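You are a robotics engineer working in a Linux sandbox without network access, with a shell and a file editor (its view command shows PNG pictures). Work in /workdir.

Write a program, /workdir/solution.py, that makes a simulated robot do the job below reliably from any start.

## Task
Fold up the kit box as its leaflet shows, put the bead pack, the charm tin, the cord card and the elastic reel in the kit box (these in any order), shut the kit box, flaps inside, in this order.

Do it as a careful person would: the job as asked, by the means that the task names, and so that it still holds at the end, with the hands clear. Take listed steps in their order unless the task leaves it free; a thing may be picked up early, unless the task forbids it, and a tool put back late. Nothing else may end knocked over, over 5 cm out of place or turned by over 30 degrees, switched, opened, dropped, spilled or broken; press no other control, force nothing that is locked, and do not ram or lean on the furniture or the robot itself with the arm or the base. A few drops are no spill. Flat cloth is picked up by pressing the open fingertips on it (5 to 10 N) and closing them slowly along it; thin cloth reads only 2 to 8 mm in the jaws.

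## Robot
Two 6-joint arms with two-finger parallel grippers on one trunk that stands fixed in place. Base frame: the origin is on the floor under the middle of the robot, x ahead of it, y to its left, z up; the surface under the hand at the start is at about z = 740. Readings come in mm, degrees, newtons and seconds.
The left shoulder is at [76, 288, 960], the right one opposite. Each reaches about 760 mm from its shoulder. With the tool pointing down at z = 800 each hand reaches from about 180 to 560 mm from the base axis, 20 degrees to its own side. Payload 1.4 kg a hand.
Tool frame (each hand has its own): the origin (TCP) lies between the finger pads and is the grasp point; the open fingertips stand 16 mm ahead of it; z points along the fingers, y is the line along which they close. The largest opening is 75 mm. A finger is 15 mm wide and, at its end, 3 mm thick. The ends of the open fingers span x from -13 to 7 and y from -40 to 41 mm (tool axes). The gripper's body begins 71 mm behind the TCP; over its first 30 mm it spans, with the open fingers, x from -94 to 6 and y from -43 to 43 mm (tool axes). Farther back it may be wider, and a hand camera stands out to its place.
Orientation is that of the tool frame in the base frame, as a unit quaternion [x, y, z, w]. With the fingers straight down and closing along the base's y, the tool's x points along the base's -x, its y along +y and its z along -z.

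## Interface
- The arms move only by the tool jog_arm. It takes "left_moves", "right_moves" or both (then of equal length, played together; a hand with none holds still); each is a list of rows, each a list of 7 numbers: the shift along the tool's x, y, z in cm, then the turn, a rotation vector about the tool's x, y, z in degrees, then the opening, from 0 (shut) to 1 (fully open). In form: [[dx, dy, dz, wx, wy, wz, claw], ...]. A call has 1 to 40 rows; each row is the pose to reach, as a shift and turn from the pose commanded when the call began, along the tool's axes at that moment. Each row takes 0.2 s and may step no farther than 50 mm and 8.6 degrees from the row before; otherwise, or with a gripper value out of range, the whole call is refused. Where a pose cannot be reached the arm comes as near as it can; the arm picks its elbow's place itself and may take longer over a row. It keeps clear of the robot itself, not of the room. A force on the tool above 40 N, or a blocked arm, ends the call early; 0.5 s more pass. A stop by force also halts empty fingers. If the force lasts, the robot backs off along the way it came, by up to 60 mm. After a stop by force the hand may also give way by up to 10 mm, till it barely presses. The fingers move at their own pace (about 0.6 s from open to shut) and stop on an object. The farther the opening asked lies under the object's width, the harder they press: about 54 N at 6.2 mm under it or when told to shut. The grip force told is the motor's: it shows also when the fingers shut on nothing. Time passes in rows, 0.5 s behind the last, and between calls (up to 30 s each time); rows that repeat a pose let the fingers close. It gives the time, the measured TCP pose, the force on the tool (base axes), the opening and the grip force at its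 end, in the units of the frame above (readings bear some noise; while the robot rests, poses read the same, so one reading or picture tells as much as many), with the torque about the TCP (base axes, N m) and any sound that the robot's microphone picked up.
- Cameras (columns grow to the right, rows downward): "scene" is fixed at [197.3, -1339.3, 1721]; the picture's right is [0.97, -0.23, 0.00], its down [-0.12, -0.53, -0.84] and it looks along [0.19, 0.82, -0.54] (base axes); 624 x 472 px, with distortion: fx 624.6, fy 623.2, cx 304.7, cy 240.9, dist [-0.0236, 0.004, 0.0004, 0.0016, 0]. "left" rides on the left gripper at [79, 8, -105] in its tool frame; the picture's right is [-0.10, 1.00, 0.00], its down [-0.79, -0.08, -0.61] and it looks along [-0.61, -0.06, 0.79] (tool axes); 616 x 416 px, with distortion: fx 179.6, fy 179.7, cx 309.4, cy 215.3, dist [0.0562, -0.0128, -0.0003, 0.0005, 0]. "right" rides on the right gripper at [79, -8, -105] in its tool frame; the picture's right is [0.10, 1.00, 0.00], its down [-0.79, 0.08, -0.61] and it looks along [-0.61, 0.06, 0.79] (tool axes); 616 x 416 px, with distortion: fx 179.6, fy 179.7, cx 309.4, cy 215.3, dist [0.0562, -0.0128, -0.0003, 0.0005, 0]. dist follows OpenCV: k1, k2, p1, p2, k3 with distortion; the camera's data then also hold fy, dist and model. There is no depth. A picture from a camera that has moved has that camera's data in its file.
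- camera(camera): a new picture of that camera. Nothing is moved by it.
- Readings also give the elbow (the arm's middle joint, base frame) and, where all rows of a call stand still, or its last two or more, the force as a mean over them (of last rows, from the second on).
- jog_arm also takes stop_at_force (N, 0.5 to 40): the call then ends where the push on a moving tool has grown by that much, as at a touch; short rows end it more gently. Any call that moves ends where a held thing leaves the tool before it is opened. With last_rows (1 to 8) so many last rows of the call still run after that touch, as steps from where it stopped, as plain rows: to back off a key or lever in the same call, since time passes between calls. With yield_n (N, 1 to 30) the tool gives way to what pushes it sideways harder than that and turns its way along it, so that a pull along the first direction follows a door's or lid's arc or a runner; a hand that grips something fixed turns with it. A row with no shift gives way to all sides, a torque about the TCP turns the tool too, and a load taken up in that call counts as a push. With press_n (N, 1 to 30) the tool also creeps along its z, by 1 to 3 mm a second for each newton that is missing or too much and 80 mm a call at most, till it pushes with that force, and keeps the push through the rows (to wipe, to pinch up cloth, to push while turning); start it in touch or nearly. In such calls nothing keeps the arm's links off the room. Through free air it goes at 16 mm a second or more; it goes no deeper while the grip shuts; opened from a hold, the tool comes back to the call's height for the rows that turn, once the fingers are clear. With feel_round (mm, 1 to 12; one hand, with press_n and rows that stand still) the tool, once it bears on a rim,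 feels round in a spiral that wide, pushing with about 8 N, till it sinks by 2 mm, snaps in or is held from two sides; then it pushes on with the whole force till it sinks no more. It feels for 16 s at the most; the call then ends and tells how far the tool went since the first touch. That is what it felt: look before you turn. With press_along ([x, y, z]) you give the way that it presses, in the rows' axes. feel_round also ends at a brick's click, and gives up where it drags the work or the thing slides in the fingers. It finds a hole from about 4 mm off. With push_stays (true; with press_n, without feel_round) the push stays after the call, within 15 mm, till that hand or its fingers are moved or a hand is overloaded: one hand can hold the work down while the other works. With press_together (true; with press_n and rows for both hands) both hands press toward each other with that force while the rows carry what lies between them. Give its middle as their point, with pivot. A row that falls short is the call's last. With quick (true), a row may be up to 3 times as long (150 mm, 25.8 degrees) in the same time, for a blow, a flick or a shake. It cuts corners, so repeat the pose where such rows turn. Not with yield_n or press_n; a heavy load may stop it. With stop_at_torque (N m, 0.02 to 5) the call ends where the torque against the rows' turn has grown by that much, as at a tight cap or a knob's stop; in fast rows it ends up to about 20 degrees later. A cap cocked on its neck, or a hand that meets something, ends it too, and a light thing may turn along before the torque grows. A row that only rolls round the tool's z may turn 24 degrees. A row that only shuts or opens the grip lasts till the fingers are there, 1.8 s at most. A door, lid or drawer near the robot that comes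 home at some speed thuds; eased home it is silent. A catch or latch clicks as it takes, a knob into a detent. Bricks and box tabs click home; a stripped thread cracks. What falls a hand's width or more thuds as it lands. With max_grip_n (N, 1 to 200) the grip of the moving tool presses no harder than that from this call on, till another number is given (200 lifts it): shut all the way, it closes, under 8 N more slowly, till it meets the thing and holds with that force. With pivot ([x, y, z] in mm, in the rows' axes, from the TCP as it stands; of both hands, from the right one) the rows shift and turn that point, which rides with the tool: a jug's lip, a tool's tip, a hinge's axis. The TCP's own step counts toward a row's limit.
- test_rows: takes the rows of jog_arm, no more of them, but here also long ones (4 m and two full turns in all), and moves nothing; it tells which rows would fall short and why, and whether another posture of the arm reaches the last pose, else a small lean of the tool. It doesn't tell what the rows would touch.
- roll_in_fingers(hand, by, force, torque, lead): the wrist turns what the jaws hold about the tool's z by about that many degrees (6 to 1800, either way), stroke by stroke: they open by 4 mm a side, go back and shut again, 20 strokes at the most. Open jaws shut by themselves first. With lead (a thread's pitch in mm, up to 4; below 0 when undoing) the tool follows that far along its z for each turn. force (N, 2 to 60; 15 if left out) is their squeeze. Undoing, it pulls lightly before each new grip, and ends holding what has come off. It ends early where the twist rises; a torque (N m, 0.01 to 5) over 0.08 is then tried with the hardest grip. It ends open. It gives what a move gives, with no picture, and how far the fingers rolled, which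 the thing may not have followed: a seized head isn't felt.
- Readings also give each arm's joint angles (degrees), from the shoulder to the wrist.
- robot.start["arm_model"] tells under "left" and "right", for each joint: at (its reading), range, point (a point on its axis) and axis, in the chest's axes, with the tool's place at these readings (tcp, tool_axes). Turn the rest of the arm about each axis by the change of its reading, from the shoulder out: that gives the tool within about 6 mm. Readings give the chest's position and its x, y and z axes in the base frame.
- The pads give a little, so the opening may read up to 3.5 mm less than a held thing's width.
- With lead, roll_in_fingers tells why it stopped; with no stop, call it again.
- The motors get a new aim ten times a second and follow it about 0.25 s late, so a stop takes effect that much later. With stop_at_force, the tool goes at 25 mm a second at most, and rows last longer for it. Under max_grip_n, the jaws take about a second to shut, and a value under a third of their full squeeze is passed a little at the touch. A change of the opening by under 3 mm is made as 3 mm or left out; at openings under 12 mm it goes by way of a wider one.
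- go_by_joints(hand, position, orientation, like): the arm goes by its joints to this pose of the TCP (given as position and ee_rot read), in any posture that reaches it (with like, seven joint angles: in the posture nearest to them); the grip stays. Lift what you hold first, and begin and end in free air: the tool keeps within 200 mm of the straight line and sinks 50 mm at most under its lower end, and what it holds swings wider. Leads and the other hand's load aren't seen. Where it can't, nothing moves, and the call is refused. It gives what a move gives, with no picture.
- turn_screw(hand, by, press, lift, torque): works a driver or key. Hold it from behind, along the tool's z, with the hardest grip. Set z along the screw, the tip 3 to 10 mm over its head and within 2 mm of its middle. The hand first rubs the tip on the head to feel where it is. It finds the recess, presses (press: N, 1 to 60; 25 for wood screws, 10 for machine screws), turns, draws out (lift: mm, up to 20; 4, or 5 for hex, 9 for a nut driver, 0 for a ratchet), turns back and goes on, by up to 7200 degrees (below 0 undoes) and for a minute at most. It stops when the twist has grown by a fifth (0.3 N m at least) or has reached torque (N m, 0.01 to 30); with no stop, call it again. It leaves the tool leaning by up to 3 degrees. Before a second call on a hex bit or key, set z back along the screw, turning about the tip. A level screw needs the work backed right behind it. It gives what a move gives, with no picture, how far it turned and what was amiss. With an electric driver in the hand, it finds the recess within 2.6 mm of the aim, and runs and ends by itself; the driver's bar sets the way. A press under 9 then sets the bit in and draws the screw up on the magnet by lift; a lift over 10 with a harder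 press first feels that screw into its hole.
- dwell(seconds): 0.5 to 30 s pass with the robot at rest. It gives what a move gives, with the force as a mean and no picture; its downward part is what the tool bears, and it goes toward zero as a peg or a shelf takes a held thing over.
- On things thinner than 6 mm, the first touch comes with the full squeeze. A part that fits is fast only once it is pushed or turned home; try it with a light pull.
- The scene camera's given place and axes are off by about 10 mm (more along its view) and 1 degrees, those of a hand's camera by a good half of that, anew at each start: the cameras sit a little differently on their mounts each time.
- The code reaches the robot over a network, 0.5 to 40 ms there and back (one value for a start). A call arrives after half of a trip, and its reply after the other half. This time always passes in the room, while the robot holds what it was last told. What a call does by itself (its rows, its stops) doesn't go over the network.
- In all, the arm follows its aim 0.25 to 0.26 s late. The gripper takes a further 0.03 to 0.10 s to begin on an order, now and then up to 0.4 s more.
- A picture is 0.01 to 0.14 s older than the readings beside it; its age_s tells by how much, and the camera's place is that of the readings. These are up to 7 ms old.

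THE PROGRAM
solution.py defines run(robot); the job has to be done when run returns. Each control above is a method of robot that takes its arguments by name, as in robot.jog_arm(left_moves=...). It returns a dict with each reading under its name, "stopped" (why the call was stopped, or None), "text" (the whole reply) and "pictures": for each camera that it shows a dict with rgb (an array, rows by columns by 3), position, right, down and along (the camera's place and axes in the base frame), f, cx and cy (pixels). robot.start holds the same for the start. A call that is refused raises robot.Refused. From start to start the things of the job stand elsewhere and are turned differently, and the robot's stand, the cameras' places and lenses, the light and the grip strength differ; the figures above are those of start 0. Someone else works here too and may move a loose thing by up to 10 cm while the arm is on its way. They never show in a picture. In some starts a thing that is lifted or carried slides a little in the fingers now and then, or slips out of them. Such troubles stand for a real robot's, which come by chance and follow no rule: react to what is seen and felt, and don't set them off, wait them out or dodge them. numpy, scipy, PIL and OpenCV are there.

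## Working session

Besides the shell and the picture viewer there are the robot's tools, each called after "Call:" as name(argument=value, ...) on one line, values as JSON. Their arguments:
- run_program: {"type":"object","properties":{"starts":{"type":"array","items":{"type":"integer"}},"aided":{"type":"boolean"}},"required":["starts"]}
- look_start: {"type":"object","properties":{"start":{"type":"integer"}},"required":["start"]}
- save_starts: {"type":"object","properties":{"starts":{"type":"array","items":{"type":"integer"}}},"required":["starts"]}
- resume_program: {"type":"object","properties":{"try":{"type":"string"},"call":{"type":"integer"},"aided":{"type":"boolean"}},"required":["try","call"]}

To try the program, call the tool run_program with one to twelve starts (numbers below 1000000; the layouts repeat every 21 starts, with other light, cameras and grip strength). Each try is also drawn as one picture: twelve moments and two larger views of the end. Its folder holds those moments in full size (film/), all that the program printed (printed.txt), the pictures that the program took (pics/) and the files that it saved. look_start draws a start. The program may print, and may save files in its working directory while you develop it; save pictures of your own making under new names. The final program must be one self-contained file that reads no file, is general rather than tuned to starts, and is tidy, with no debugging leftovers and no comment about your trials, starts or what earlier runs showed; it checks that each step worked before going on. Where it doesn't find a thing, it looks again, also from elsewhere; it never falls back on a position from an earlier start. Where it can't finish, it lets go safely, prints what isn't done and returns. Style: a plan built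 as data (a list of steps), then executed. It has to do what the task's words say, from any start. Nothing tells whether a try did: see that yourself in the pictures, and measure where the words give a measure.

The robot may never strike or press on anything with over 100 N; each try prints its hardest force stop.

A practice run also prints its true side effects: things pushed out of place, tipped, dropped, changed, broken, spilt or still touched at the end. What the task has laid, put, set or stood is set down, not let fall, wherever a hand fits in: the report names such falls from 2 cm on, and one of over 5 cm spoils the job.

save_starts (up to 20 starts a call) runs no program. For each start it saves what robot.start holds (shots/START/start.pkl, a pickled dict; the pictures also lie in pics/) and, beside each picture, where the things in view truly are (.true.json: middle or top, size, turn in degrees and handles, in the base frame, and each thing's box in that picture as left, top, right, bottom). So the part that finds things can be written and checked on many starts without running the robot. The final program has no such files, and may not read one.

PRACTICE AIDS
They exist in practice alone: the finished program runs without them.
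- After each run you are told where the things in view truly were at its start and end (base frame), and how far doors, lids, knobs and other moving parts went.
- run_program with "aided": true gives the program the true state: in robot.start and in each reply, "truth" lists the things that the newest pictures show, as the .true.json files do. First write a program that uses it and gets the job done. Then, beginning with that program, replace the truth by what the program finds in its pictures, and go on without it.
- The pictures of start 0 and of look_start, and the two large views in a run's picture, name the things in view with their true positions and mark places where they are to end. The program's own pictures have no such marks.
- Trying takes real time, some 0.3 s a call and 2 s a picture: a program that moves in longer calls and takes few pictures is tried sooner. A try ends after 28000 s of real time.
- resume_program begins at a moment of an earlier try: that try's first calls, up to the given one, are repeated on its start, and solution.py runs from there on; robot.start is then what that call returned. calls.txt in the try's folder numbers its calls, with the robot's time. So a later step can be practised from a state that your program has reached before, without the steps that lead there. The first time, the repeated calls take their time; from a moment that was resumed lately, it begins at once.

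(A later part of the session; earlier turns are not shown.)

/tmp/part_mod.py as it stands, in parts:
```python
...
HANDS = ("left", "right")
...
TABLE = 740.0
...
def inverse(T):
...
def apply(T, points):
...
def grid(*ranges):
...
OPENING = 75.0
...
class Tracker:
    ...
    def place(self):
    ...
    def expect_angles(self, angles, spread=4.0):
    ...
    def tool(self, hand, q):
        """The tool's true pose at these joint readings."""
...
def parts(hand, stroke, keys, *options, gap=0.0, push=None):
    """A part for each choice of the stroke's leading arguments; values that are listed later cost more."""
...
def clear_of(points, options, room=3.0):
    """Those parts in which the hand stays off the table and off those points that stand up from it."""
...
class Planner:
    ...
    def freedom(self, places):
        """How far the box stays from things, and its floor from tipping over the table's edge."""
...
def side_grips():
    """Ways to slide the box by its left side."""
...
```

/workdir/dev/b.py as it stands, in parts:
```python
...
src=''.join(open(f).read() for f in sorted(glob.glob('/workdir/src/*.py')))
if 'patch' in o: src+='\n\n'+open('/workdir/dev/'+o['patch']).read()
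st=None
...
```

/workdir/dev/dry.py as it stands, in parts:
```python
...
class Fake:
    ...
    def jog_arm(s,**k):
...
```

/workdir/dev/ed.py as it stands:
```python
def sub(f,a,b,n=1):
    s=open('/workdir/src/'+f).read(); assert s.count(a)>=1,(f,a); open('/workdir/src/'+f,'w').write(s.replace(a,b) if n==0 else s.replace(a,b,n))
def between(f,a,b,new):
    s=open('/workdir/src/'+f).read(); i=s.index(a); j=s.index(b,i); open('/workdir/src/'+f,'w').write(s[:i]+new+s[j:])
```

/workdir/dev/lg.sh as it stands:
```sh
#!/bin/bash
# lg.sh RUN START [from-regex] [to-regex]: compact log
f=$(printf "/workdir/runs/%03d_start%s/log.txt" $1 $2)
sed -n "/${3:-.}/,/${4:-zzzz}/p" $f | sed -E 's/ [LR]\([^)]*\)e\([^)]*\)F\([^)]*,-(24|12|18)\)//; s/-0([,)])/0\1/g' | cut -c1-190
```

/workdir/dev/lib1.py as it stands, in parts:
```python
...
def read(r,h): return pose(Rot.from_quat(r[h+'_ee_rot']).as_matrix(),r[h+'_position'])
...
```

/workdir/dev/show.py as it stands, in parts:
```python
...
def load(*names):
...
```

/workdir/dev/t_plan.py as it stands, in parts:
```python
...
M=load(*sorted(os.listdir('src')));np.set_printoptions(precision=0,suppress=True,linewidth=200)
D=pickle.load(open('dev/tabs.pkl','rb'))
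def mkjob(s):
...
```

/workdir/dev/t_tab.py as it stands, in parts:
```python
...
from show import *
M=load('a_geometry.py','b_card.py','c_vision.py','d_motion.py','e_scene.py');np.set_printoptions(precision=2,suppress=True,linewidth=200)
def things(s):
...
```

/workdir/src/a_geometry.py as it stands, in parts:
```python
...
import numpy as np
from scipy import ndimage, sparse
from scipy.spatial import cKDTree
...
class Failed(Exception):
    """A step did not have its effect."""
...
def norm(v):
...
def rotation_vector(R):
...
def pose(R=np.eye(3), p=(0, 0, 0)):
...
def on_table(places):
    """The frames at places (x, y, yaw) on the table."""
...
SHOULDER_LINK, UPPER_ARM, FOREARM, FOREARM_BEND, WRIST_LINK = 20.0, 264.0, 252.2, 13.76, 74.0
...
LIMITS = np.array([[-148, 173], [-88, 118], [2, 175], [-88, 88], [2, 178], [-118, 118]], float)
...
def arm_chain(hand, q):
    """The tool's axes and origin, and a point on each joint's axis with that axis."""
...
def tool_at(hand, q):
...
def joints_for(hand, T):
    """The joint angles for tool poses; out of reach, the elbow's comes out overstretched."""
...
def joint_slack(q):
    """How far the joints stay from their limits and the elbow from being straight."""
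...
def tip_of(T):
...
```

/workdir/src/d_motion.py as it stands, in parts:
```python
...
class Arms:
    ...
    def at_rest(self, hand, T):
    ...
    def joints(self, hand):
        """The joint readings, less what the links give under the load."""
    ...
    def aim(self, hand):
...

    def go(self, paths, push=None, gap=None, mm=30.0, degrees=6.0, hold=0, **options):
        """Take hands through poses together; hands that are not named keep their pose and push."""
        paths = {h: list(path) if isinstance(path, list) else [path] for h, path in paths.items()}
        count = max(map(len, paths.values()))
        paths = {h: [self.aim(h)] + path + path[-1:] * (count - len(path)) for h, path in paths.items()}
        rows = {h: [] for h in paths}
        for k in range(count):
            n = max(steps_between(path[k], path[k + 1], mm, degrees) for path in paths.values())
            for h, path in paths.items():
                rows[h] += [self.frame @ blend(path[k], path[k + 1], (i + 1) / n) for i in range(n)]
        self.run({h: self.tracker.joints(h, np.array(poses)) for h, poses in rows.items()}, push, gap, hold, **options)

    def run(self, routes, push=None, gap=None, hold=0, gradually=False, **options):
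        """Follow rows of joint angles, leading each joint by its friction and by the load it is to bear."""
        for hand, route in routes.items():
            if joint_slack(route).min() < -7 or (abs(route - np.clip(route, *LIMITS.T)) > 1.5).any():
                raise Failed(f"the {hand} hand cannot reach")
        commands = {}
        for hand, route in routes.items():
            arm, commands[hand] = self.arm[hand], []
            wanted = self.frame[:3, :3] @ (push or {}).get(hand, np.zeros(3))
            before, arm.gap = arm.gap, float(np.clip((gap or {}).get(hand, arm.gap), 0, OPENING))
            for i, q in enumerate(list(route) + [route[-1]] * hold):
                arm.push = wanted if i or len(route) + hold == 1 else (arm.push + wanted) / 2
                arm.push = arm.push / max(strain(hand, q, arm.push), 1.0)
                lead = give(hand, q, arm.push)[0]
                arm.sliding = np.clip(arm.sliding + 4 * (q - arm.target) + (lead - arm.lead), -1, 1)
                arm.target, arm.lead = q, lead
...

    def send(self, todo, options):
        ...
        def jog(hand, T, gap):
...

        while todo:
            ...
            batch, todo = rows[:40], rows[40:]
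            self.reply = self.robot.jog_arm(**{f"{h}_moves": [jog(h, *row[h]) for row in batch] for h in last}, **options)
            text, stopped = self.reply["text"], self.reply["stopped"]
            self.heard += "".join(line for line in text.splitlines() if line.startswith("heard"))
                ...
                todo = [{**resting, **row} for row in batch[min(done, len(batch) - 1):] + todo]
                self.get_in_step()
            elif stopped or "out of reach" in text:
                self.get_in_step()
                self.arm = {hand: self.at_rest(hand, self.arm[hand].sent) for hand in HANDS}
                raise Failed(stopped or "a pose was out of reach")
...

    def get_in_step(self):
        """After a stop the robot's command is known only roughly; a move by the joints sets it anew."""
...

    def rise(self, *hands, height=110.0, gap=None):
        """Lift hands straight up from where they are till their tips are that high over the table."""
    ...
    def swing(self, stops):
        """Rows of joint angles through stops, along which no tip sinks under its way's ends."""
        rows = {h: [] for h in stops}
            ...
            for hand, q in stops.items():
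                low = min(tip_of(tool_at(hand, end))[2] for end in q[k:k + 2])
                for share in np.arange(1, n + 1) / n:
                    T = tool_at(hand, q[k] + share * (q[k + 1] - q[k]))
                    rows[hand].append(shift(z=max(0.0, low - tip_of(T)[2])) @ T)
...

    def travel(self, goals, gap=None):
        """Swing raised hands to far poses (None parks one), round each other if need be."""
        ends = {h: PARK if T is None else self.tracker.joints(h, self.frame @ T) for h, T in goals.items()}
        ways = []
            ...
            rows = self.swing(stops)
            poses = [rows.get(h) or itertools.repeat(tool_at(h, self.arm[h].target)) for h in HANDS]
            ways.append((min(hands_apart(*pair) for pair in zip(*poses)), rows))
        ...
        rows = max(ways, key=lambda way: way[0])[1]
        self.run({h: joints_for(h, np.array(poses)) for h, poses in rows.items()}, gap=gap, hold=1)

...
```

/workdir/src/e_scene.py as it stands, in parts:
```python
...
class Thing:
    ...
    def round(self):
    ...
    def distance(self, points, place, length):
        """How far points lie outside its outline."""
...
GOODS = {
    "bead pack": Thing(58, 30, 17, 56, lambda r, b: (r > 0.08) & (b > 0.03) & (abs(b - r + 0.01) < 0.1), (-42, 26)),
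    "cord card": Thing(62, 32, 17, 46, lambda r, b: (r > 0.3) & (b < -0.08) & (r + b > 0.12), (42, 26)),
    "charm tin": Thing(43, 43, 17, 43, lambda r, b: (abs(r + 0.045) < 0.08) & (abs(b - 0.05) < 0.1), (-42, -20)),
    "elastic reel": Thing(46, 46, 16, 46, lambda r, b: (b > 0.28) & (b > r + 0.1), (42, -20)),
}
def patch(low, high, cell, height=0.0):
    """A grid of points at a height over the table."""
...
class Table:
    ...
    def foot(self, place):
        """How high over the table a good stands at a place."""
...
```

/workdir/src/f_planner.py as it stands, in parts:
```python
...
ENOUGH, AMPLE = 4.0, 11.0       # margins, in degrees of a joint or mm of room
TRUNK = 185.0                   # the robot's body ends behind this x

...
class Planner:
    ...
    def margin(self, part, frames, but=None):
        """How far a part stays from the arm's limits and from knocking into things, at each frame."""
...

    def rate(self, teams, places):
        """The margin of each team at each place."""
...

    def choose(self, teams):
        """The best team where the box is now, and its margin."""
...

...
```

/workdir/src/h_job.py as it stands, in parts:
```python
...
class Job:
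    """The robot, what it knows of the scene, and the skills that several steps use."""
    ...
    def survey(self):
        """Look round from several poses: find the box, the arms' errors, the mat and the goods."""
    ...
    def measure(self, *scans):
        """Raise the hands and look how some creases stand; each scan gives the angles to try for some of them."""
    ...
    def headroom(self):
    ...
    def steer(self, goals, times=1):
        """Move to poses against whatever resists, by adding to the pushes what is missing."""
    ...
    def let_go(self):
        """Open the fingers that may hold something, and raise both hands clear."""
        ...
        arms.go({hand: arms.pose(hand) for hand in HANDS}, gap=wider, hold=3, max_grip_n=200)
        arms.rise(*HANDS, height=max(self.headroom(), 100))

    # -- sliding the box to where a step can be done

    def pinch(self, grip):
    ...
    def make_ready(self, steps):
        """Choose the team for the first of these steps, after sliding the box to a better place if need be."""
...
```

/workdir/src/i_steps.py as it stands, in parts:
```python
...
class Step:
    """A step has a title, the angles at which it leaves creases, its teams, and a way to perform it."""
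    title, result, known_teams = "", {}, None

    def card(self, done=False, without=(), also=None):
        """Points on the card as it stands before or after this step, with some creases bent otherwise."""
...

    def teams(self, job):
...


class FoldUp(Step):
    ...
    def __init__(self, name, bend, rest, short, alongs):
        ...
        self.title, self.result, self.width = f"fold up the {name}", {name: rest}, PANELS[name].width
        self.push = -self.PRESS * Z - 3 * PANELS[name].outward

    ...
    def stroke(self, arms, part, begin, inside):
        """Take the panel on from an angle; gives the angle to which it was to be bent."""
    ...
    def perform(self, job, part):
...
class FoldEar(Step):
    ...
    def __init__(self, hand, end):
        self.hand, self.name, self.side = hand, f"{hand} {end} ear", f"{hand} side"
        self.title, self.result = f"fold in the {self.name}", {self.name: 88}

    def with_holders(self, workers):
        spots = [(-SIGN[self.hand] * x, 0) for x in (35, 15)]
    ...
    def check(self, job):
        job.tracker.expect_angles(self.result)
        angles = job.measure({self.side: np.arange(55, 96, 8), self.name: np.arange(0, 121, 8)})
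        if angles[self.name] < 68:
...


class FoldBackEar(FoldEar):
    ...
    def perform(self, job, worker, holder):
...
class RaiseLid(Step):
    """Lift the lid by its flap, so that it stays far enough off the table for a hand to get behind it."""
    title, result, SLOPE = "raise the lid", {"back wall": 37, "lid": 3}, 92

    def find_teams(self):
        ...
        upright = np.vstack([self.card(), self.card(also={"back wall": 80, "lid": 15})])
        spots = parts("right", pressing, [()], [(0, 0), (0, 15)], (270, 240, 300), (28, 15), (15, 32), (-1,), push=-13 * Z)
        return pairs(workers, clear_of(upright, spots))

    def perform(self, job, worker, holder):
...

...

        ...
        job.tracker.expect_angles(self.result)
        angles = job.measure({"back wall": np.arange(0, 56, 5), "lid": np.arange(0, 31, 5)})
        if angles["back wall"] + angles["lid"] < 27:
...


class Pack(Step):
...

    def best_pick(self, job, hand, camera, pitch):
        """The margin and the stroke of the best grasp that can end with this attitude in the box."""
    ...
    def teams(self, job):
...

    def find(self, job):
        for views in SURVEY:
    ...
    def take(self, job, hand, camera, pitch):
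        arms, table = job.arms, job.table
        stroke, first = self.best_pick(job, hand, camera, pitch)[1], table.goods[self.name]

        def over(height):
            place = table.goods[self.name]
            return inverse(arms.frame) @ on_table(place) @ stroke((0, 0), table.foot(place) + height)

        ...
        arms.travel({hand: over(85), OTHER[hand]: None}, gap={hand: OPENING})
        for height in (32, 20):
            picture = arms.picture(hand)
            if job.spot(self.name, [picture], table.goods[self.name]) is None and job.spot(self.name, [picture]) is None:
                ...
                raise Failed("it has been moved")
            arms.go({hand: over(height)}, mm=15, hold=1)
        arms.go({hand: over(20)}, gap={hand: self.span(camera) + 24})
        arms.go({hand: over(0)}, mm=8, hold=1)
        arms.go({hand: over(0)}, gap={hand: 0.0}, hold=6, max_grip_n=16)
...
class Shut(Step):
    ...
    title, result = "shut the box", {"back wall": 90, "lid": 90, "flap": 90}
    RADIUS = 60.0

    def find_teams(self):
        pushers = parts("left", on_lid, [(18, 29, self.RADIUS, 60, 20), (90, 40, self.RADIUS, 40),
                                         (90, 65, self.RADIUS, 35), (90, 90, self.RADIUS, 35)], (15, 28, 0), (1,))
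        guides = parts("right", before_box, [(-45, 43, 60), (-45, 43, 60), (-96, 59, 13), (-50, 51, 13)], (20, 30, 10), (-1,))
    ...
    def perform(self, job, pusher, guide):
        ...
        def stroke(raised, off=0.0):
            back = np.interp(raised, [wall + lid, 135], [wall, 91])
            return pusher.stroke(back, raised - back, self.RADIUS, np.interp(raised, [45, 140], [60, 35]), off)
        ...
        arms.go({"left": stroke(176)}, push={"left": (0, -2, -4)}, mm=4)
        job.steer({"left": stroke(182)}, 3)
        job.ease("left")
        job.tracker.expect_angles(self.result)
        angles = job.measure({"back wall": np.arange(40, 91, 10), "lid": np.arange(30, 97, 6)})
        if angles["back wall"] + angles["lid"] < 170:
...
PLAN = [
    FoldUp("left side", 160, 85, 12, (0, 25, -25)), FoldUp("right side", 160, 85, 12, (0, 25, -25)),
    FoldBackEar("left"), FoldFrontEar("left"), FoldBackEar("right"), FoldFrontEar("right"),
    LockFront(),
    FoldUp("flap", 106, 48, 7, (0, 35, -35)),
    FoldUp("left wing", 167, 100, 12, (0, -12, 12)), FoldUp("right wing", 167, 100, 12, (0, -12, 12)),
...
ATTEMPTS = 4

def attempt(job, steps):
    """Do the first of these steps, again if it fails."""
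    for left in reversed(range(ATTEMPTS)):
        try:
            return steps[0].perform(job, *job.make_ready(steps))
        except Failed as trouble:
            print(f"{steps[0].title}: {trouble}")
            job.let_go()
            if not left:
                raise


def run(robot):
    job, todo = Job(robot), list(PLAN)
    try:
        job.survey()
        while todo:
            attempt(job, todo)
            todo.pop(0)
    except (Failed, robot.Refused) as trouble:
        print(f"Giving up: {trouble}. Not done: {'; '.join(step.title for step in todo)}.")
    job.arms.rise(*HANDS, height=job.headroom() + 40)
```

```bash
cd /workdir && cat > /tmp/e.py <<'EOF'
import sys; sys.path.insert(0,'/workdir/dev')
from ed import *
sub('a_geometry.py','from scipy import ndimage, sparse','from scipy import ndimage, optimize, sparse')
sub('d_motion.py','PARK = ','''USABLE = np.maximum(LIMITS + (1, -1), [[-180]] * 2 + [[FOREARM_BEND + 8]] + [[-180]] * 3).T
PARK = ''')
sub('d_motion.py','''    def go(self, paths''','''    def joints_near(self, hand, poses):
        """The joint readings for poses in the base frame; where a joint is at its end, the attitude gives way."""
        def miss(q, T):
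            got = self.tracker.tool(hand, q)
            return np.r_[tip_of(got) - tip_of(T), 0.4 * rotation_vector(T[:3, :3].T @ got[:3, :3])]

        exact = self.tracker.joints(hand, np.array(poses))
        route = np.clip(exact, *USABLE)
        for k in np.flatnonzero((route != exact).any(1)):
            fit = optimize.least_squares(miss, route[k], bounds=USABLE, args=(poses[k],), ftol=1e-3)
            if norm(fit.fun[:3]) > 6:
                raise Failed(f"the {hand} hand cannot reach")
            route[k] = fit.x
        return route

    def go(self, paths''')
sub('d_motion.py','self.run({h: self.tracker.joints(h, np.array(poses)) for h, poses in rows.items()}, push','self.run({h: self.joints_near(h, poses) for h, poses in rows.items()}, push')
sub('d_motion.py','''        for hand, route in routes.items():
            if joint_slack(route).min() < -7 or (abs(route - np.clip(route, *LIMITS.T)) > 1.5).any():
                raise Failed(f"the {hand} hand cannot reach")
''','')
sub('d_motion.py','''"""Rows of joint angles through stops, along which no tip sinks under its way's ends."""''','''"""Poses through stops in joint angles, along which no tip sinks under its way's ends."""''')
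sub('d_motion.py','low = min(tip_of(tool_at(hand, end))[2]','low = min(tip_of(self.tracker.tool(hand, end))[2]')
sub('d_motion.py','T = tool_at(hand, q[k] + share','T = self.tracker.tool(hand, q[k] + share')
sub('d_motion.py','self.tracker.joints(h, self.frame @ T) for h, T in goals','self.joints_near(h, [self.frame @ T])[0] for h, T in goals')
sub('d_motion.py','itertools.repeat(tool_at(h, self.arm[h].target))','itertools.repeat(self.frame @ self.aim(h))')
sub('d_motion.py','self.run({h: joints_for(h, np.array(poses)) for h, poses in rows.items()}, gap=gap, hold=1)','self.run({h: self.joints_near(h, poses) for h, poses in rows.items()}, gap=gap, hold=1)')
between('f_planner.py','    def rate(self','    def choose(self','''    def links(self, part, frames):
        """Points along the forearm and the wrist, at each frame and pose."""
        centres = arm_chain(part.hand, self.tracker.joints(part.hand, frames[:, None] @ part.poses))[2][..., 2:5, :]
        return (np.array([[0.5, 0.5, 0], [0.25, 0.75, 0], [0, 1, 0], [0, 0, 1]]) @ centres).astype("f4")

    def rate(self, teams, places):
        """The margin of each team at each place."""
        frames = on_table(np.reshape(places, (-1, 3)))
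        margins = {part: self.margin(part, frames) for part in {part for team in teams for part in team}}
        links = {part: self.links(part, frames) for part in margins if len(teams[0]) > 1}
        rated = np.array([np.min([margins[part] for part in team], 0) for team in teams], "f4")
        for team, row in zip(teams, rated):
            row -= 0.05 * sum(part.cost for part in team)
            if links:
                a, b = (links[part][row > -3] for part in team)
                apart = norm(a[..., None, :] - b[..., None, :, :]).min((1, 2, 3), initial=np.inf)
                row[row > -3] = np.minimum(row[row > -3], (apart - LINK_WIDTH) / 2)
        return rated

''')
sub('f_planner.py','TRUNK = 185.0 ',"LINK_WIDTH = 95.0               # how near the axes of the two arms' links may come\nTRUNK = 185.0 ")
sub('e_scene.py','(-42, 26))','(-42, -22))');sub('e_scene.py','(42, 26))','(42, -22))')
sub('e_scene.py','< 0.1), (-42, -20))','< 0.1), (-42, 29))');sub('e_scene.py','(42, -20))','(42, 28))')
sub('i_steps.py','"lid": 3}, 92','"lid": 3}, 88')
sub('i_steps.py','(270, 240, 300), (28, 15), (15, 32)','(270, 235, 300), (32, 20), (15, 32)')
sub('i_steps.py','''                (90, 65, self''','''                (90, 65, self''') if 0 else None
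sub('i_steps.py','[(18, 29, self.RADIUS, 60, 20), (90, 40','[(37, 3, self.RADIUS, 60, 20), (90, 40')
EOF
python3 /tmp/e.py; python3 dev/t_plan.py 0v 10 7 2>&1 | cut -c1-230 | tail -9;python3 dev/b.py from=66:0:436 tries=1
```

```text
raise the lid [('l', (25, 1)), ('r', ((0, 0), 270, 32, 15, -1))]
put the bead pack in the box [('r', (270, 30))]
put the cord card in the box [('r', (180, 30))]
put the charm tin in the box [('r', (270, 21))]
put the elastic reel in the box [('l', (180, 30))]
shut the box [('l', (15, 1)), ('r', (20, -1))]
0 ls11 rs5 lbe11 >398,111,-81 lfe10 rbe10 rfe10 >413,126,0 lfw11 f11 lw11 >443,6,53 rw11 >443,81,8 l9 bp9 cc10 ct11 er10 shut11 26s
10 ls11 rs11 lbe11 lfe11 rbe10 >441,120,-127 rfe11 lfw10 >486,75,-7 f11 >546,15,52 lw10 rw10 >456,30,-7 l10 bp11 cc11 ct11 er10 shut11 18s
7 ls11 >467,231,-95 rs10 lbe10 >452,201,-65 lfe10 >437,156,-95 rbe9 rfe10 >527,156,-103 lfw10 >527,156,9 f11 >587,156,69 lw10 rw10 >467,141,1 l8 bp10 cc10 ct10 er11 shut11 28s
```

Call:
resume_program(try="066_start0", call=436, aided=true)

```text
start 0: the program ran to its end; ended at 685 s after 42 calls; force stops 0; side effects: none; picture: runs/068_start0/film.png
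truly, at the start (base frame, mm): kit box middle [427.0, 132.0, 741.0], turned -103.0 degrees; bead pack middle [616.0, -187.0, 754.0], turned 91.0 degrees; kit box inside top [428.0, 132.0, 743.0], turned -103.0 degrees; charm tin middle [546.0, -188.0, 754.0], turned 91.0 degrees; cord card middle [471.0, -190.0, 754.0], turned 91.0 degrees; elastic reel middle [396.0, -191.0, 754.0], turned 91.0 degrees; kit box right front ear middle [315.0, 37.0, 741.0], turned to -0.0 degrees (shut 90.0, open 0.0); kit box front wall middle [343.0, 151.0, 741.0], turned to -0.0 degrees (shut 90.0, open 0.0); kit box wall top middle [319.0, 157.0, 741.0], turned to -0.0 degrees (shut 90.0, open 0.0); kit box inner wall middle [295.0, 162.0, 741.0], turned to 0.0 degrees (shut 90.0, open 0.0); kit box right side middle [401.0, 17.0, 741.0], turned to 0.0 degrees (shut 90.0, open 0.0); kit box right back ear middle [484.0, -1.0, 741.0], turned to 0.0 degrees (shut 90.0, open 0.0); kit box back wall middle [510.0, 114.0, 741.0], turned to -0.0 degrees (shut 90.0, open 0.0); kit box left front ear middle [367.0, 267.0, 741.0], turned to -0.0 degrees (shut 90.0, open 0.0); kit box left side middle [453.0, 248.0, 741.0], turned to 0.0 degrees (shut 90.0, open 0.0); kit box left back ear middle [536.0, 229.0, 741.0], turned to 0.0 degrees (shut 90.0, open 0.0)
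truly, at the end (base frame, mm): kit box middle [428.0, 39.0, 741.0], turned -4.0 degrees; kit box inside top [428.0, 40.0, 743.0], turned -4.0 degrees; kit box wall top middle [424.0, -22.0, 785.0], turned to 86.2 degrees (shut 90.0, open 0.0); kit box lid middle [428.0, 46.0, 781.0], turned to 95.8 degrees (shut 90.0, open 0.0); kit box front wall middle [423.0, -26.0, 763.0], turned to 89.3 degrees (shut 90.0, open 0.0); kit box inner wall middle [424.0, -18.0, 764.0], turned to 92.8 degrees (shut 90.0, open 0.0); kit box lid flap middle [424.0, -14.0, 761.0], turned to 83.7 degrees (shut 90.0, open 0.0); kit box back wall middle [432.0, 104.0, 763.0], turned to 87.4 degrees (shut 90.0, open 0.0); kit box left front ear middle [354.0, -17.0, 763.0], turned to 89.5 degrees (shut 90.0, open 0.0); kit box left back ear middle [360.0, 104.0, 763.0], turned to 89.7 degrees (shut 90.0, open 0.0); kit box left lid wing middle [338.0, 50.0, 765.0], turned to 96.5 degrees (shut 90.0, open 0.0); kit box left side middle [331.0, 45.0, 763.0], turned to 89.7 degrees (shut 90.0, open 0.0); kit box right side middle [524.0, 32.0, 763.0], turned to 89.7 degrees (shut 90.0, open 0.0); beige goods board middle [506.0, -189.0, 743.0], turned 91.0 degrees
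truly, parts that move: kit box right front ear turns from 90 (shut) to 0 (open) degrees: -0 at the start, -0 to -0 on the way, -0 at the end; kit box front wall turns from 90 (shut) to 0 (open) degrees: -0 at the start, -0 to 90.7 on the way, 89.3 at the end; kit box wall top turns from 90 (shut) to 0 (open) degrees: -0 at the start, -0 to 86.2 on the way, 86.2 at the end; kit box inner wall turns from 90 (shut) to 0 (open) degrees: 0 at the start, 0 to 97.9 on the way, 92.8 at the end; kit box right side turns from 90 (shut) to 0 (open) degrees: 0 at the start, 0 to 89.7 on the way, 89.7 at the end; kit box right back ear turns from 90 (shut) to 0 (open) degrees: 0 at the start, 0 to 93.1 on the way, 89.7 at the end; kit box back wall turns from 90 (shut) to 0 (open) degrees: -0 at the start, -0 to 90.6 on the way, 87.4 at the end; kit box left front ear turns from 90 (shut) to 0 (open) degrees: -0 at the start, -0 to 89.5 on the way, 89.5 at the end
```

```bash
cd /workdir; dev/lg.sh 68 0 | cut -c1-190
```

```text
== 15 shut the box @436 635s real 0s
   team@436 [('l', [15, 1]), ('r', [20, -1])] margin 11
437 approach/rise L(-112,253,194)e(0,-1,1)g40 R(46,-26,201)e(3,-2,8)g54
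438 approach/travel L(0,241,193)e(0,1,0) R(1,-45,193)e(1,0,0)
   look@440 ok n2 fit123,141 place(437,42,-4) off(0,-2,0;-0.3)
441 p1905 L(-2,224,78)e(-2,-1,-1) R(-2,-49,50)e(-2,-4,-2)
442 p1906 fw=91 wt=83 iw=96
443 p1907 L(-1,156,55)e(-1,2,1)
444 p1908/follow L(-1,126,86)e(-1,-4,6)F(0,-1,1) bw=54
445 p1908/follow L(-1,107,92)e(-1,1,-2)F(0,-1,0) wt=85 iw=94 bw=64
446 p1908/follow L(-1,86,99)e(-1,0,-1)F(0,-1,0) bw=75 lid=4
447 p1908/follow L(-2,65,100)e(-2,1,-1)F(0,-1,0) bw=87 lbe=89
448 p1908/follow L(5,48,101)e(5,5,3)F(0,-2,0) bw=91 lid=15
449 p1908/follow L(3,28,93)e(3,-1,1)F(0,-4,-1) lid=36
450 p1908/follow L(2,14,81)e(2,-1,0)F(0,-3,-3) lid=54
451 p1908/follow L(2,10,74)e(2,0,1)F(0,-2,-3) lid=62
452 p1909 L(2,9,73)e(2,-1,1)F(0,-1,-2) R(-3,-45,47)e(-3,0,-1)
453 p1910/steer L(1,9,73)e(1,-1,1)F(0,-1,-3) R(-1,-48,53)e(-1,-1,-1)F(0,0,0) flap=52
454 p1910/steer L(1,9,73)e(1,-1,1)F(0,-1,-3) R(-1,-48,53)e(-1,-1,-1)F(0,0,0)
455 p1911 L(1,9,73)e(1,-1,1)F(0,-1,-3) R(1,-99,58)e(1,-1,-1)F(0,0,0)
456 p1912/steer L(0,7,65)e(0,-1,-2)F(0,-1,-3) R(2,-92,61)e(2,2,2)F(0,0,1) lid=72
457 p1912/steer L(0,7,65)e(0,-1,-3)F(0,-1,-3) R(2,-94,60)e(2,0,1)F(0,0,0)
458 p1914/steer L(0,7,65)e(0,-1,-3)F(0,0,-2) R(0,-80,57)e(0,-2,-2)F(0,0,0)
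459 p1914/steer L(0,7,65)e(0,-1,-3)F(0,0,-1) R(-1,-76,54)e(-1,-4,-2)F(0,0,0) flap=55
460 p1914/steer L(1,8,66)e(1,0,-2)F(0,0,-1) R(-2,-71,51)e(-2,-5,-2)F(0,1,1) flap=66
461 p1914/steer L(0,9,67)e(0,1,-1)F(0,0,0) R(-2,-65,50)e(-2,-5,-1)F(0,2,1) flap=78
462 p1914/steer L(1,10,69)e(1,2,0)F(0,0,0) R(-1,-59,49)e(-1,-4,-1)F(0,2,2) bw=89 lid=70 flap=87
463 p1916/steer L(1,10,70)e(1,2,1)F(0,-1,0) R(-1,-54,49)e(-1,-4,-2)F(0,3,2) flap=94
464 p1916/steer L(1,10,70)e(1,2,2)F(0,-1,-1) R(-1,-53,50)e(-1,-3,-1)F(0,3,2) lid=68 flap=97
465 p1920/steer L(2,10,69)e(2,3,5)F(0,-1,-1) R(-1,-52,50)e(-1,-1,-1)F(0,4,2)
466 p1920/steer L(2,9,70)e(2,3,9)F(0,-2,-2) R(-1,-52,50)e(-1,-1,-1)F(0,4,2) bw=91 lid=66 flap=100
467 p1920/steer L(2,8,70)e(2,4,13)F(-1,-3,-4) R(-1,-52,50)e(-1,-1,-1)F(0,4,3)
468 p1920/steer L(1,8,57)e(1,3,1)F(-1,-3,-6) R(-1,-51,50)e(-1,0,-1)F(0,4,3) bw=86 lid=85 flap=91
469 p1923 L(-7,3,49)e(-7,-2,-7)F(-1,-3,-6) R(0,-81,55)e(0,-1,-1) lid=92 flap=87 box(-6,-3,0;1;t0)
470 p1924 L(-7,3,48)e(-7,-1,-2)F(0,-2,-4) box(-6,-3,0;1;t0)
471 p1925/steer L(-7,1,45)e(-7,-2,1)F(0,-2,-4) rbe=93 bw=90 lbe=93 box(-6,-3,0;1;t0)
472 p1925/steer L(-7,1,45)e(-7,-2,1)F(1,-1,-4) box(-6,-3,0;1;t0)
473 p1925/steer L(-6,2,45)e(-6,-1,1)F(1,-1,-4) box(-6,-3,0;1;t0)
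474 p1926/ease L(-8,2,47)e(-2,-1,2) lid=94 box(-6,-3,0;1;t0)
475 measure/rise L(-9,1,105)e(-1,0,1) R(1,-81,100)e(1,0,-4) rbe=90 bw=88 lbe=90 flap=84 box(-6,-3,0;1;t0)
   look@477 ok n2 fit63,63 place(433,39,-3) off(-1,1,0;0.2)
   scanned bw=90(87) lid=90(96)
478 <module>/rise L(-6,8,144)e(-1,0,0) R(6,-79,142)e(0,0,-2) lid=96
== end @478 686s real 195s {'rfe': 89.5, 'fw': 89.3, 'wt': 86.2, 'iw': 92.8, 'RS': 88.8, 'rbe': 89.7, 'bw': 87.4, 'lfe': 89.5, 'LS': 89.0, 'lbe': 89.7, 'lw': 96.5, 'rw': 98.1, 'lid': 95.8, '
```

View /workdir/runs/068_start0/film.png

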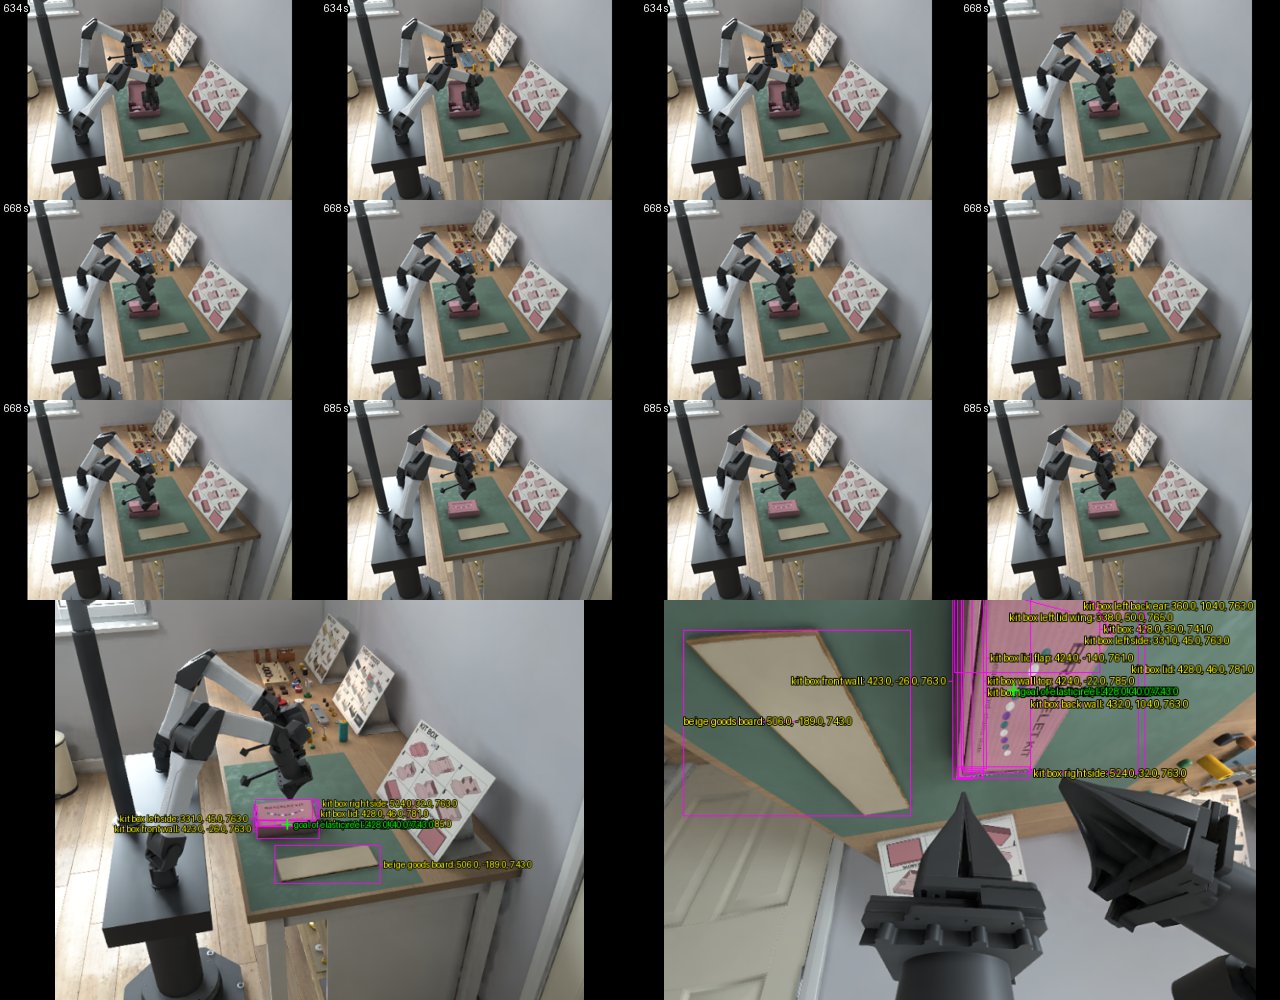

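```bash
cd /workdir && cat > /tmp/e.py <<'EOF'
import sys; sys.path.insert(0,'/workdir/dev')
from ed import *
# refusals become failures
sub('d_motion.py','''            self.reply = self.robot.jog_arm(**{f"{h}_moves": [jog(h, *row[h]) for row in batch] for h in last}, **options)
''','''            moves = {f"{hand}_moves": [jog(hand, *row[hand]) for row in batch] for hand in last}
            try:
                self.reply = self.robot.jog_arm(**moves, **options)
            except self.robot.Refused as refusal:
                self.halt(refusal)
''')
sub('d_motion.py','''                self.get_in_step()
                self.arm = {hand: self.at_rest(hand, self.arm[hand].sent) for hand in HANDS}
                raise Failed(stopped or "a pose was out of reach")
''','''                self.halt(stopped or "a pose was out of reach")
''')
sub('d_motion.py','''    def get_in_step(self):''','''    def halt(self, reason):
        self.get_in_step()
        self.arm = {hand: self.at_rest(hand, self.arm[hand].sent) for hand in HANDS}
        raise Failed(reason)

    def get_in_step(self):''')
sub('h_job.py','''        arms.rise(*HANDS, height=max(self.headroom(), 100))

    # -- sliding''','''        arms.rise(*HANDS, height=max(self.headroom(), 100))
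        arms.get_in_step()

    # -- sliding''')
# scans
sub('i_steps.py','''    """A step has a title, the angles at which it leaves creases, its teams, and a way to perform it."""
    title, result, known_teams = "", {}, None
''','''    """A step has a title, the angles at which it leaves creases, the angles to try when looking how they stand,
    teams of hands that can do it, and a way to perform it."""
    title, result, scans, known_teams = "", {}, (), None
''')
sub('i_steps.py','''        self.push = -self.PRESS''','''        self.scans = [{name: np.arange(0, rest + 25, 3)}]
        self.push = -self.PRESS''')
sub('i_steps.py','''{self.name: 88}
''','''{self.name: 88}
        self.scans = [{self.side: np.arange(55, 96, 8), self.name: np.arange(0, 121, 8)}]
''')
sub('i_steps.py','job.measure({self.side: np.arange(55, 96, 8), self.name: np.arange(0, 121, 8)})','job.measure(*self.scans)')
sub('i_steps.py','''    TILT = ''','''    scans = [{"front wall": np.arange(0, 91, 10), "wall top": np.arange(0, 81, 20), "inner wall": np.arange(0, 99, 14)}]
    TILT = ''')
sub('i_steps.py','''"lid": 3}, 88
''','''"lid": 3}, 88
    scans = [{"back wall": np.arange(0, 56, 5), "lid": np.arange(0, 31, 5)}]
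''')
sub('i_steps.py','job.measure({"back wall": np.arange(0, 56, 5), "lid": np.arange(0, 31, 5)})','job.measure(*self.scans)')
sub('i_steps.py','''    RADIUS = 60.0
''','''    scans = [{"back wall": np.arange(30, 91, 6), "lid": np.arange(0, 97, 6)}]
    RADIUS = 60.0
''')
sub('i_steps.py','job.measure({"back wall": np.arange(40, 91, 10), "lid": np.arange(30, 97, 6)})','job.measure(*self.scans)')
sub('i_steps.py','job.steer({"left": stroke(182)}, 3)','job.steer({"left": stroke(179)}, 3)')
sub('i_steps.py','''            back = np.interp(raised, [wall + lid, 135], [wall, 91])''','''            back = min(raised - lid, 91)''')
# picking clear of the box and the packed goods
between('i_steps.py','    def best_pick(','    def find(self','''    def obstacles(self):
        """Points on the card and on the goods that are packed before this one."""
        points = [self.card()]
        for good in (step.good for step in PLAN[:PLAN.index(self)] if isinstance(step, Pack)):
            top = patch(np.subtract(good.slot, 40), np.add(good.slot, 40), 4, 3 + good.height - TABLE)
            points.append(top[good.distance(top, (*good.slot, 0), good.length) < 0])
        return np.vstack(points)

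    def best_pick(self, job, hand, camera, pitch):
        """The best grasp that can end with this attitude in the box, and its margin."""
        place, span = job.table.goods[self.name], self.span(camera)
        points = apply(inverse(on_table(place)) @ on_table(job.tracker.place), self.obstacles())
        cameras = camera + np.arange(0, 360, 20 if self.good.round else 180)
        rated = [(None, -np.inf)]
        for play in (24, 10):
            picks = parts(hand, grasp, [((0, 0), job.table.foot(place))], cameras, [pitch], gap=min(span + play, OPENING))
            rated += [(pick, job.planner.margin(pick, on_table([place]), self.name)[0] + pick.cost - 4 * (play < 24))
                      for pick in clear_of(points[norm(points) < 250], picks, 0)]
        return max(rated, key=lambda pair: pair[1])

    def teams(self, job):
        if self.name not in job.table.goods:
            self.find(job)
        teams, points = [], self.obstacles()
        for hand, camera in itertools.product(("right", "left"), (180, 270, 0, 90)):
            drops = parts(hand, grasp, [(self.good.slot, 3.0)], [camera], (21, 12, 30, 38), gap=self.span(camera) + 6)
            for drop in clear_of(points, drops, 0):
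                drop.cost += np.clip(7 - self.best_pick(job, hand, *drop.stroke.args)[1], 0, 50)
                drop.cost += (self.span(camera) > 50) + 2 * (hand == "left")
                teams.append((drop,))
        return teams

''')
sub('i_steps.py','''        stroke, first = self.best_pick(job, hand, camera, pitch)[1], table.goods[self.name]
''','''        pick, first = self.best_pick(job, hand, camera, pitch)[0], table.goods[self.name]
''')
sub('i_steps.py','@ stroke((0, 0), table.foot(place) + height)','@ pick.stroke((0, 0), table.foot(place) + height)')
sub('i_steps.py','''        for height in (32, 20):
            picture''','''        for height in (42, 20):
            picture''')
sub('i_steps.py','''            arms.go({hand: over(height)}, mm=15, hold=1)
        arms.go({hand: over(20)}, gap={hand: self.span(camera) + 24})
''','''            arms.go({hand: over(height)}, gap={hand: pick.gap if height < 42 else OPENING}, mm=15, hold=1)
''')
between('i_steps.py','def attempt(job, steps):','def run(robot):','''def attempt(job, steps):
    """Do the first of these steps; if it fails, look how things stand and try again."""
    for tried in range(ATTEMPTS):
        try:
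            if tried:
                job.let_go()
                job.measure(*steps[0].scans)
            return steps[0].perform(job, *job.make_ready(steps))
        except Failed as trouble:
            print(f"{steps[0].title}: {trouble}")
    raise Failed(f"{ATTEMPTS} tries did not do it")


''')
s=open('/workdir/src/i_steps.py').read();i=s.index('def run(robot):')
open('/workdir/src/i_steps.py','w').write(s[:i]+'''def run(robot):
    job, todo = Job(robot), list(PLAN)
    try:
        job.survey()
        while todo:
            attempt(job, todo)
            todo.pop(0)
    except Failed as trouble:
        print(f"Giving up: {trouble}. Not done: {'; '.join(step.title for step in todo)}.")
    try:
        job.let_go()
    except Failed as trouble:
        print(f"The hands may not be clear: {trouble}.")
''')
EOF
python3 /tmp/e.py; grep -n "find_good.score" src/*.py dev/*.py | head -3; sed -n 70,122p src/e_scene.py; python3 dev/t_plan.py 0v 14 2>&1 | cut -c1-260 | grep -v "^fold\|^raise"
```

```text
src/e_scene.py:79:    find_good.score = score
dev/t_tab.py:27:        r.append('%.2f:'%M.find_good.score+('-' if f is None else '%.0f,%.0f'%tuple(f[:2]-c[:2])+('' if g.round else '/%.0f'%((f[2]-y+90)%180-90))))
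def find_good(tracker, pictures, good, low, high, foot):
    """The place (x, y, yaw) of a good that stands at a height within a rectangle, or None."""
    masks = [opened(good.colour(p.red, p.blue) & ~tracker.own_gripper(p), 3) for p in pictures]
    masks, yaws = [~opened(~mask, 15) for mask in masks], np.arange(0, 180, 15.0)
    for cell in (2.0, 1.0):
        points = patch(low, high, cell, foot)
        votes = from_above(tracker, pictures, masks, points, (3.0, good.height))
        place, score = good.match(votes, points, [0.0] if good.round else yaws)
        low, high, yaws = place[:2] - 50, place[:2] + 50, place[2] + np.arange(-14, 15, 2.0)
    find_good.score = score
    return place if score > 0.42 else None


class Table:
    """The mat, and how far points stay from what lies on it and stands round it."""

    def __init__(self, tracker, pictures):
        points = patch((100, -600), (1000, 800), 4.0)
        local = apply(inverse(tracker.box()), points)
        blank = grown(np.any([panel.covers(local) for panel in PANELS.values()], 0), 7)
        votes = from_above(tracker, pictures, [p.mat for p in pictures], points)
        mat = opened(votes > 0, 3)
        parts = ndimage.label(mat | blank)[0]
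        mat &= parts == parts[blank].max()
        xs, ys = points[mat.sum(1) > 20, 0, 0], points[0, mat.sum(0) > 12, 1]
        self.low, self.high = np.array([xs[0], ys[0]]), np.array([xs[-1], ys[-1]])
        inside = ((points[..., :2] > self.low) & (points[..., :2] < self.high)).all(-1)
        self.board = BOARD.match(np.where(inside & ~blank, -votes, -1.0), points, np.arange(0, 180, 3.0))[0]
        self.goods = {}

    def foot(self, place):
        """How high over the table a good stands at a place."""
        return BOARD.height * (BOARD.distance(place, self.board, BOARD.length) < 0)

    def from_edge(self, points):
        """How far points lie within the table's near and right edges."""
        return (points[..., :2] - self.low).min(-1) + 15

    def room(self, points, but=None):
        """The distance of points from the leaflet and the tools behind the mat, and from the goods.

        The board counts too, unless a good is left out in order to take it.
        """
        solids = [((self.high + (-30, 70) - points[..., :2]).min(-1), LEAFLET_HEIGHT)]
        solids += [(GOODS[name].distance(points, place, GOODS[name].length), self.foot(place) + GOODS[name].height)
                   for name, place in self.goods.items() if name != but]
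        if not but:
            solids.append((BOARD.distance(points, self.board, BOARD.length), BOARD.height))
        aside = np.array([solid[0] for solid in solids])
        above = np.array([points[..., 2] - TABLE - solid[1] for solid in solids])
        return np.where((aside > 0) & (above > 0), np.hypot(aside, above), np.maximum(aside, above)).min(0)


put the bead pack in the box [('r', (270, 30))]
put the cord card in the box [('r', (180, 21))]
put the charm tin in the box [('r', (270, 21))]
put the elastic reel in the box [('r', (270, 38))]
shut the box [('l', (15, 1)), ('r', (20, -1))]
0 ls11 rs5 lbe11 >398,111,-81 lfe10 rbe10 rfe10 >413,126,0 lfw11 f11 lw11 >443,6,53 rw11 >413,81,8 l10 bp9 cc10 ct11 er10 shut11 28s
14 >416,74,57 ls10 rs10 >416,74,-24 lbe10 lfe10 >371,-15,72 **rbe-22** >416,44,-9 **rfe-18** >431,104,-2 lfw11 f11 lw11 >461,29,57 rw11 >416,74,5 l9 **bp-2** cc11 ct11 er10 shut11 25s
```

```bash
cd /workdir && sed -i '/find_good.score = score/d' src/e_scene.py && cat > /tmp/a.py <<'EOF'
import sys,pickle;sys.path.insert(0,'/workdir/dev')
import os;os.chdir('/workdir')
from t_plan import *
j=mkjob(14);print(j.table.low,j.table.high,j.table.board,j.table.goods,j.tracker.place)
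for st in M.PLAN[:4]: j.tracker.expect_angles(st.result)
xs,ys=np.arange(320,621,15),np.arange(-90,431,15)
for yaw in range(-150,76,15):
    P=M.grid(xs,ys,[yaw]);f=j.planner.freedom(P);g=j.planner.rate(M.side_grips(),P).max(0)
    r=[j.planner.rate(M.PLAN[k].teams(j),P).max(0) for k in (4,5)]
    print(yaw,'free',(f>3).sum(),'+grip',((f>3)&(g>1)).sum(),'rbe',((f>6)&(r[0]>4)).sum(),'rfe',((f>6)&(r[1]>4)).sum(),'maxfree',round(f.max()),P[f.argmax()])
EOF
python3 /tmp/a.py
```

```text
[ 300. -396.] [656. 420.] [ 496. -208.    3.] {'bead pack': array([ 601., -212.,   92.]), 'cord card': array([ 456., -219.,   92.]), 'charm tin': array([ 531., -216.,   92.]), 'elastic reel': array([ 381., -223.,   92.])} [432.  44.   5.]
-150 free 28 +grip 28 rbe 0 rfe 4 maxfree 10 [ 395.  105. -150.]
-135 free 0 +grip 0 rbe 0 rfe 0 maxfree -3 [ 395.   90. -135.]
-120 free 0 +grip 0 rbe 0 rfe 0 maxfree -8 [ 365.   15. -120.]
-105 free 0 +grip 0 rbe 0 rfe 0 maxfree -7 [ 350.   15. -105.]
-90 free 26 +grip 25 rbe 18 rfe 0 maxfree 16 [350. -15. -90.]
-75 free 0 +grip 0 rbe 0 rfe 0 maxfree -7 [350. -75. -75.]
-60 free 0 +grip 0 rbe 0 rfe 0 maxfree -8 [365. -45. -60.]
-45 free 0 +grip 0 rbe 0 rfe 0 maxfree -3 [380. -15. -45.]
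-30 free 30 +grip 30 rbe 0 rfe 0 maxfree 16 [410.  30. -30.]
-15 free 56 +grip 56 rbe 0 rfe 0 maxfree 44 [425.  45. -15.]
0 free 125 +grip 125 rbe 0 rfe 0 maxfree 74 [440.  60.   0.]
15 free 98 +grip 98 rbe 0 rfe 0 maxfree 69 [455.  60.  15.]
30 free 84 +grip 84 rbe 0 rfe 0 maxfree 55 [440.  60.  30.]
45 free 78 +grip 78 rbe 0 rfe 0 maxfree 42 [425.  45.  45.]
60 free 95 +grip 95 rbe 0 rfe 0 maxfree 43 [425.  30.  60.]
75 free 140 +grip 140 rbe 0 rfe 0 maxfree 53 [410.  15.  75.]
```

```bash
cd /workdir && cat > /tmp/a.py <<'EOF'
import sys,pickle;sys.path.insert(0,'/workdir/dev')
import os;os.chdir('/workdir')
from t_plan import *
for s in sorted(D): t=D[s][1];print(s,t['low'],t['high'],t['high']-t['low'],t['board'],end=' | ')
EOF
python3 /tmp/a.py; echo; ls shots/14/pics shots/14; cat dev/top.py | head -30; sed -n 1,14p dev/t_tab.py
```

```text
-7 [ 364. -184.] [848. 628.] [484. 812.] [512. -52. 150.] | -3 [ 260. -268.] [748. 544.] [488. 812.] [ 396. -136.  138.] | -1 [ 208. -336.] [688. 480.] [480. 816.] [ 420. -200.  144.] | 0 [ 260. -344.] [740. 476.] [480. 820.] [ 508. -192.    0.] | 1 [ 208. -332.] [688. 480.] [480. 812.] [ 412. -204.  141.] | 2 [ 204. -344.] [696. 484.] [492. 828.] [ 356. -136.    9.] | 3 [ 252. -276.] [736. 528.] [484. 804.] [ 392. -148.  138.] | 4 [ 264. -304.] [748. 520.] [484. 824.] [ 488. -160.  168.] | 5 [ 260. -244.] [744. 576.] [484. 820.] [416. -96.  39.] | 6 [ 276. -232.] [756. 580.] [480. 812.] [548. -88. 150.] | 7 [ 368. -180.] [840. 628.] [472. 808.] [512. -52. 150.] | 8 [ 260. -328.] [744. 484.] [484. 812.] [ 556. -144.  168.] | 9 [ 312. -384.] [796. 432.] [484. 816.] [ 576. -248.  174.] | 10 [ 320. -384.] [796. 428.] [476. 812.] [ 500. -192.    6.] | 11 [ 260. -232.] [748. 576.] [488. 808.] [ 492. -120.   15.] | 12 [ 320. -288.]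 [792. 524.] [472. 812.] [ 440. -148.  132.] | 13 [ 260. -384.] [716. 424.] [456. 808.] [ 436. -260.   21.] | 14 [ 300. -396.] [656. 420.] [356. 816.] [ 496. -208.    3.] | 15 [ 264. -340.] [744. 476.] [480. 816.] [ 528. -200.    6.] | 16 [ 248. -188.] [720. 632.] [472. 820.] [420. -56.  24.] | 17 [ 256. -252.] [752. 576.] [496. 828.] [ 476. -116.  165.] | 18 [ 252. -396.] [716. 424.] [464. 820.] [ 460. -224.  162.] | 19 [ 256. -344.] [724. 468.] [468. 812.] [ 428. -180.    6.] | 
shots/14:
pics
start.pkl

shots/14/pics:
000_left.json
000_left.png
000_left.true.json
000_right.json
000_right.png
000_right.true.json
000_scene.json
000_scene.png
000_scene.true.json
import sys;sys.path.insert(0,'dev')
from rect import *
out=[]
for s in range(20):
    c=load(f'shots/{s}/pics/000_scene.png');T=camT(c)
    Y,X=np.meshgrid(np.arange(700,-600,-3.6),np.arange(1000,100,-3.6));uv=proj(c,T,np.stack([X,Y,0*X+740],-1)).astype('f4')
    im=cv2.remap(c['rgb'],uv[...,0],uv[...,1],cv2.INTER_LINEAR)[...,::-1].copy()
    px=lambda x,y:(int((700-y)/3.6),int((1000-x)/3.6))
    for y in(-300,0,300): cv2.line(im,px(100,y),px(1000,y),(0,255,255),1)
    for x in(300,600): cv2.line(im,px(x,700),px(x,-600),(0,255,255),1)
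    cv2.putText(im,str(s),(3,20),0,.7,(0,0,255),2);out.append(im)
cv2.imwrite('v/a.png',np.vstack([np.hstack(out[i:i+4]) for i in range(0,20,4)]))
import sys,pickle,json,time,copy;sys.path.insert(0,'dev')
from show import *
M=load('a_geometry.py','b_card.py','c_vision.py','d_motion.py','e_scene.py');np.set_printoptions(precision=2,suppress=True,linewidth=200)
def things(s):
    d={}
    for c in('scene','left','right'):
        for t in json.load(open(f'shots/{s}/pics/000_{c}.true.json'))['things']: d[t['name']]=t
    return d
def calib(s):
    L=pickle.load(open(f'runs/045_start{-s}/log.pkl','rb')) if s<0 else [pickle.load(open(f'shots/{s}/start.pkl','rb'))];t=M.Tracker(L[0])
    P=[M.Picture(h,L[0]['pictures'][h],t.mounts[h],75) for h in M.HANDS]+[M.Picture(l[0],l[1],t.mounts[l[0]],75) for l in L[1:]]
    t.x[t.PLACE]=450,100,0
    for p in P: t.use_fingertips(p)
    for k,c in enumerate(t.candidates(P[:2],192,180)):
```

```bash
cd /workdir && cat > /tmp/a.py <<'EOF'
import pickle
D=pickle.load(open('/workdir/dev/tabs.pkl','rb'));D[14][1]['high'][0]=784;pickle.dump(D,open('/workdir/dev/tabs.pkl','wb'))
EOF
python3 /tmp/a.py; python3 dev/t_plan.py 14 2>&1 | cut -c1-260; python3 dev/b.py; cat dev/st.py
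```

```text
14 >431,44,-32 ls9 >416,44,-84 rs10 lbe11 lfe10 rbe11 rfe10 >416,119,-9 lfw11 f10 lw11 >461,29,57 rw11 >416,74,5 l9 bp10 cc11 ct11 er10 shut11 34s
"st.py RUN [starts]: one line per FoldUp stroke"
import sys,re,glob
for d in sorted(glob.glob(f'/workdir/runs/{int(sys.argv[1]):03d}_start*')):
    if sys.argv[2:] and d.split('start')[1] not in sys.argv[2:]: continue
    print('#',d[-8:]); line=''
    for l in open(d+'/log.txt'):
        if '/stroke' in l or 'stroke/' in l:
            F=re.search(r'F\(([^)]*)\)',l); g=re.search(r'\)(g\d+(G\d+)?)',l); a=re.findall(r' (?:LS|RS|lw|rw|flap)=(\d+)',l); b=re.search(r'box\(([^;]*),[^,]*;',l)
            if F and float(F[1].split(',')[2])<-10: line+=f" {g[1] if g else 'g0'}"+(f":{a[0]}" if a else ''); box=b[1] if b else ''; f=F[1]
            if '!!' in l: line+=' !!'+l.split('!!')[1][:60]
        elif 'scanned' in l and line: print('   ',line,f'F({f}) box({box})',l.strip()[8:]); line=''
        elif re.search(r'^==|team@|FAILED|slide|BAD|Error|!!',l): print(line+(' ' if line else '')+re.sub(r'\{.*','',l.strip())[:110]); line=''
```

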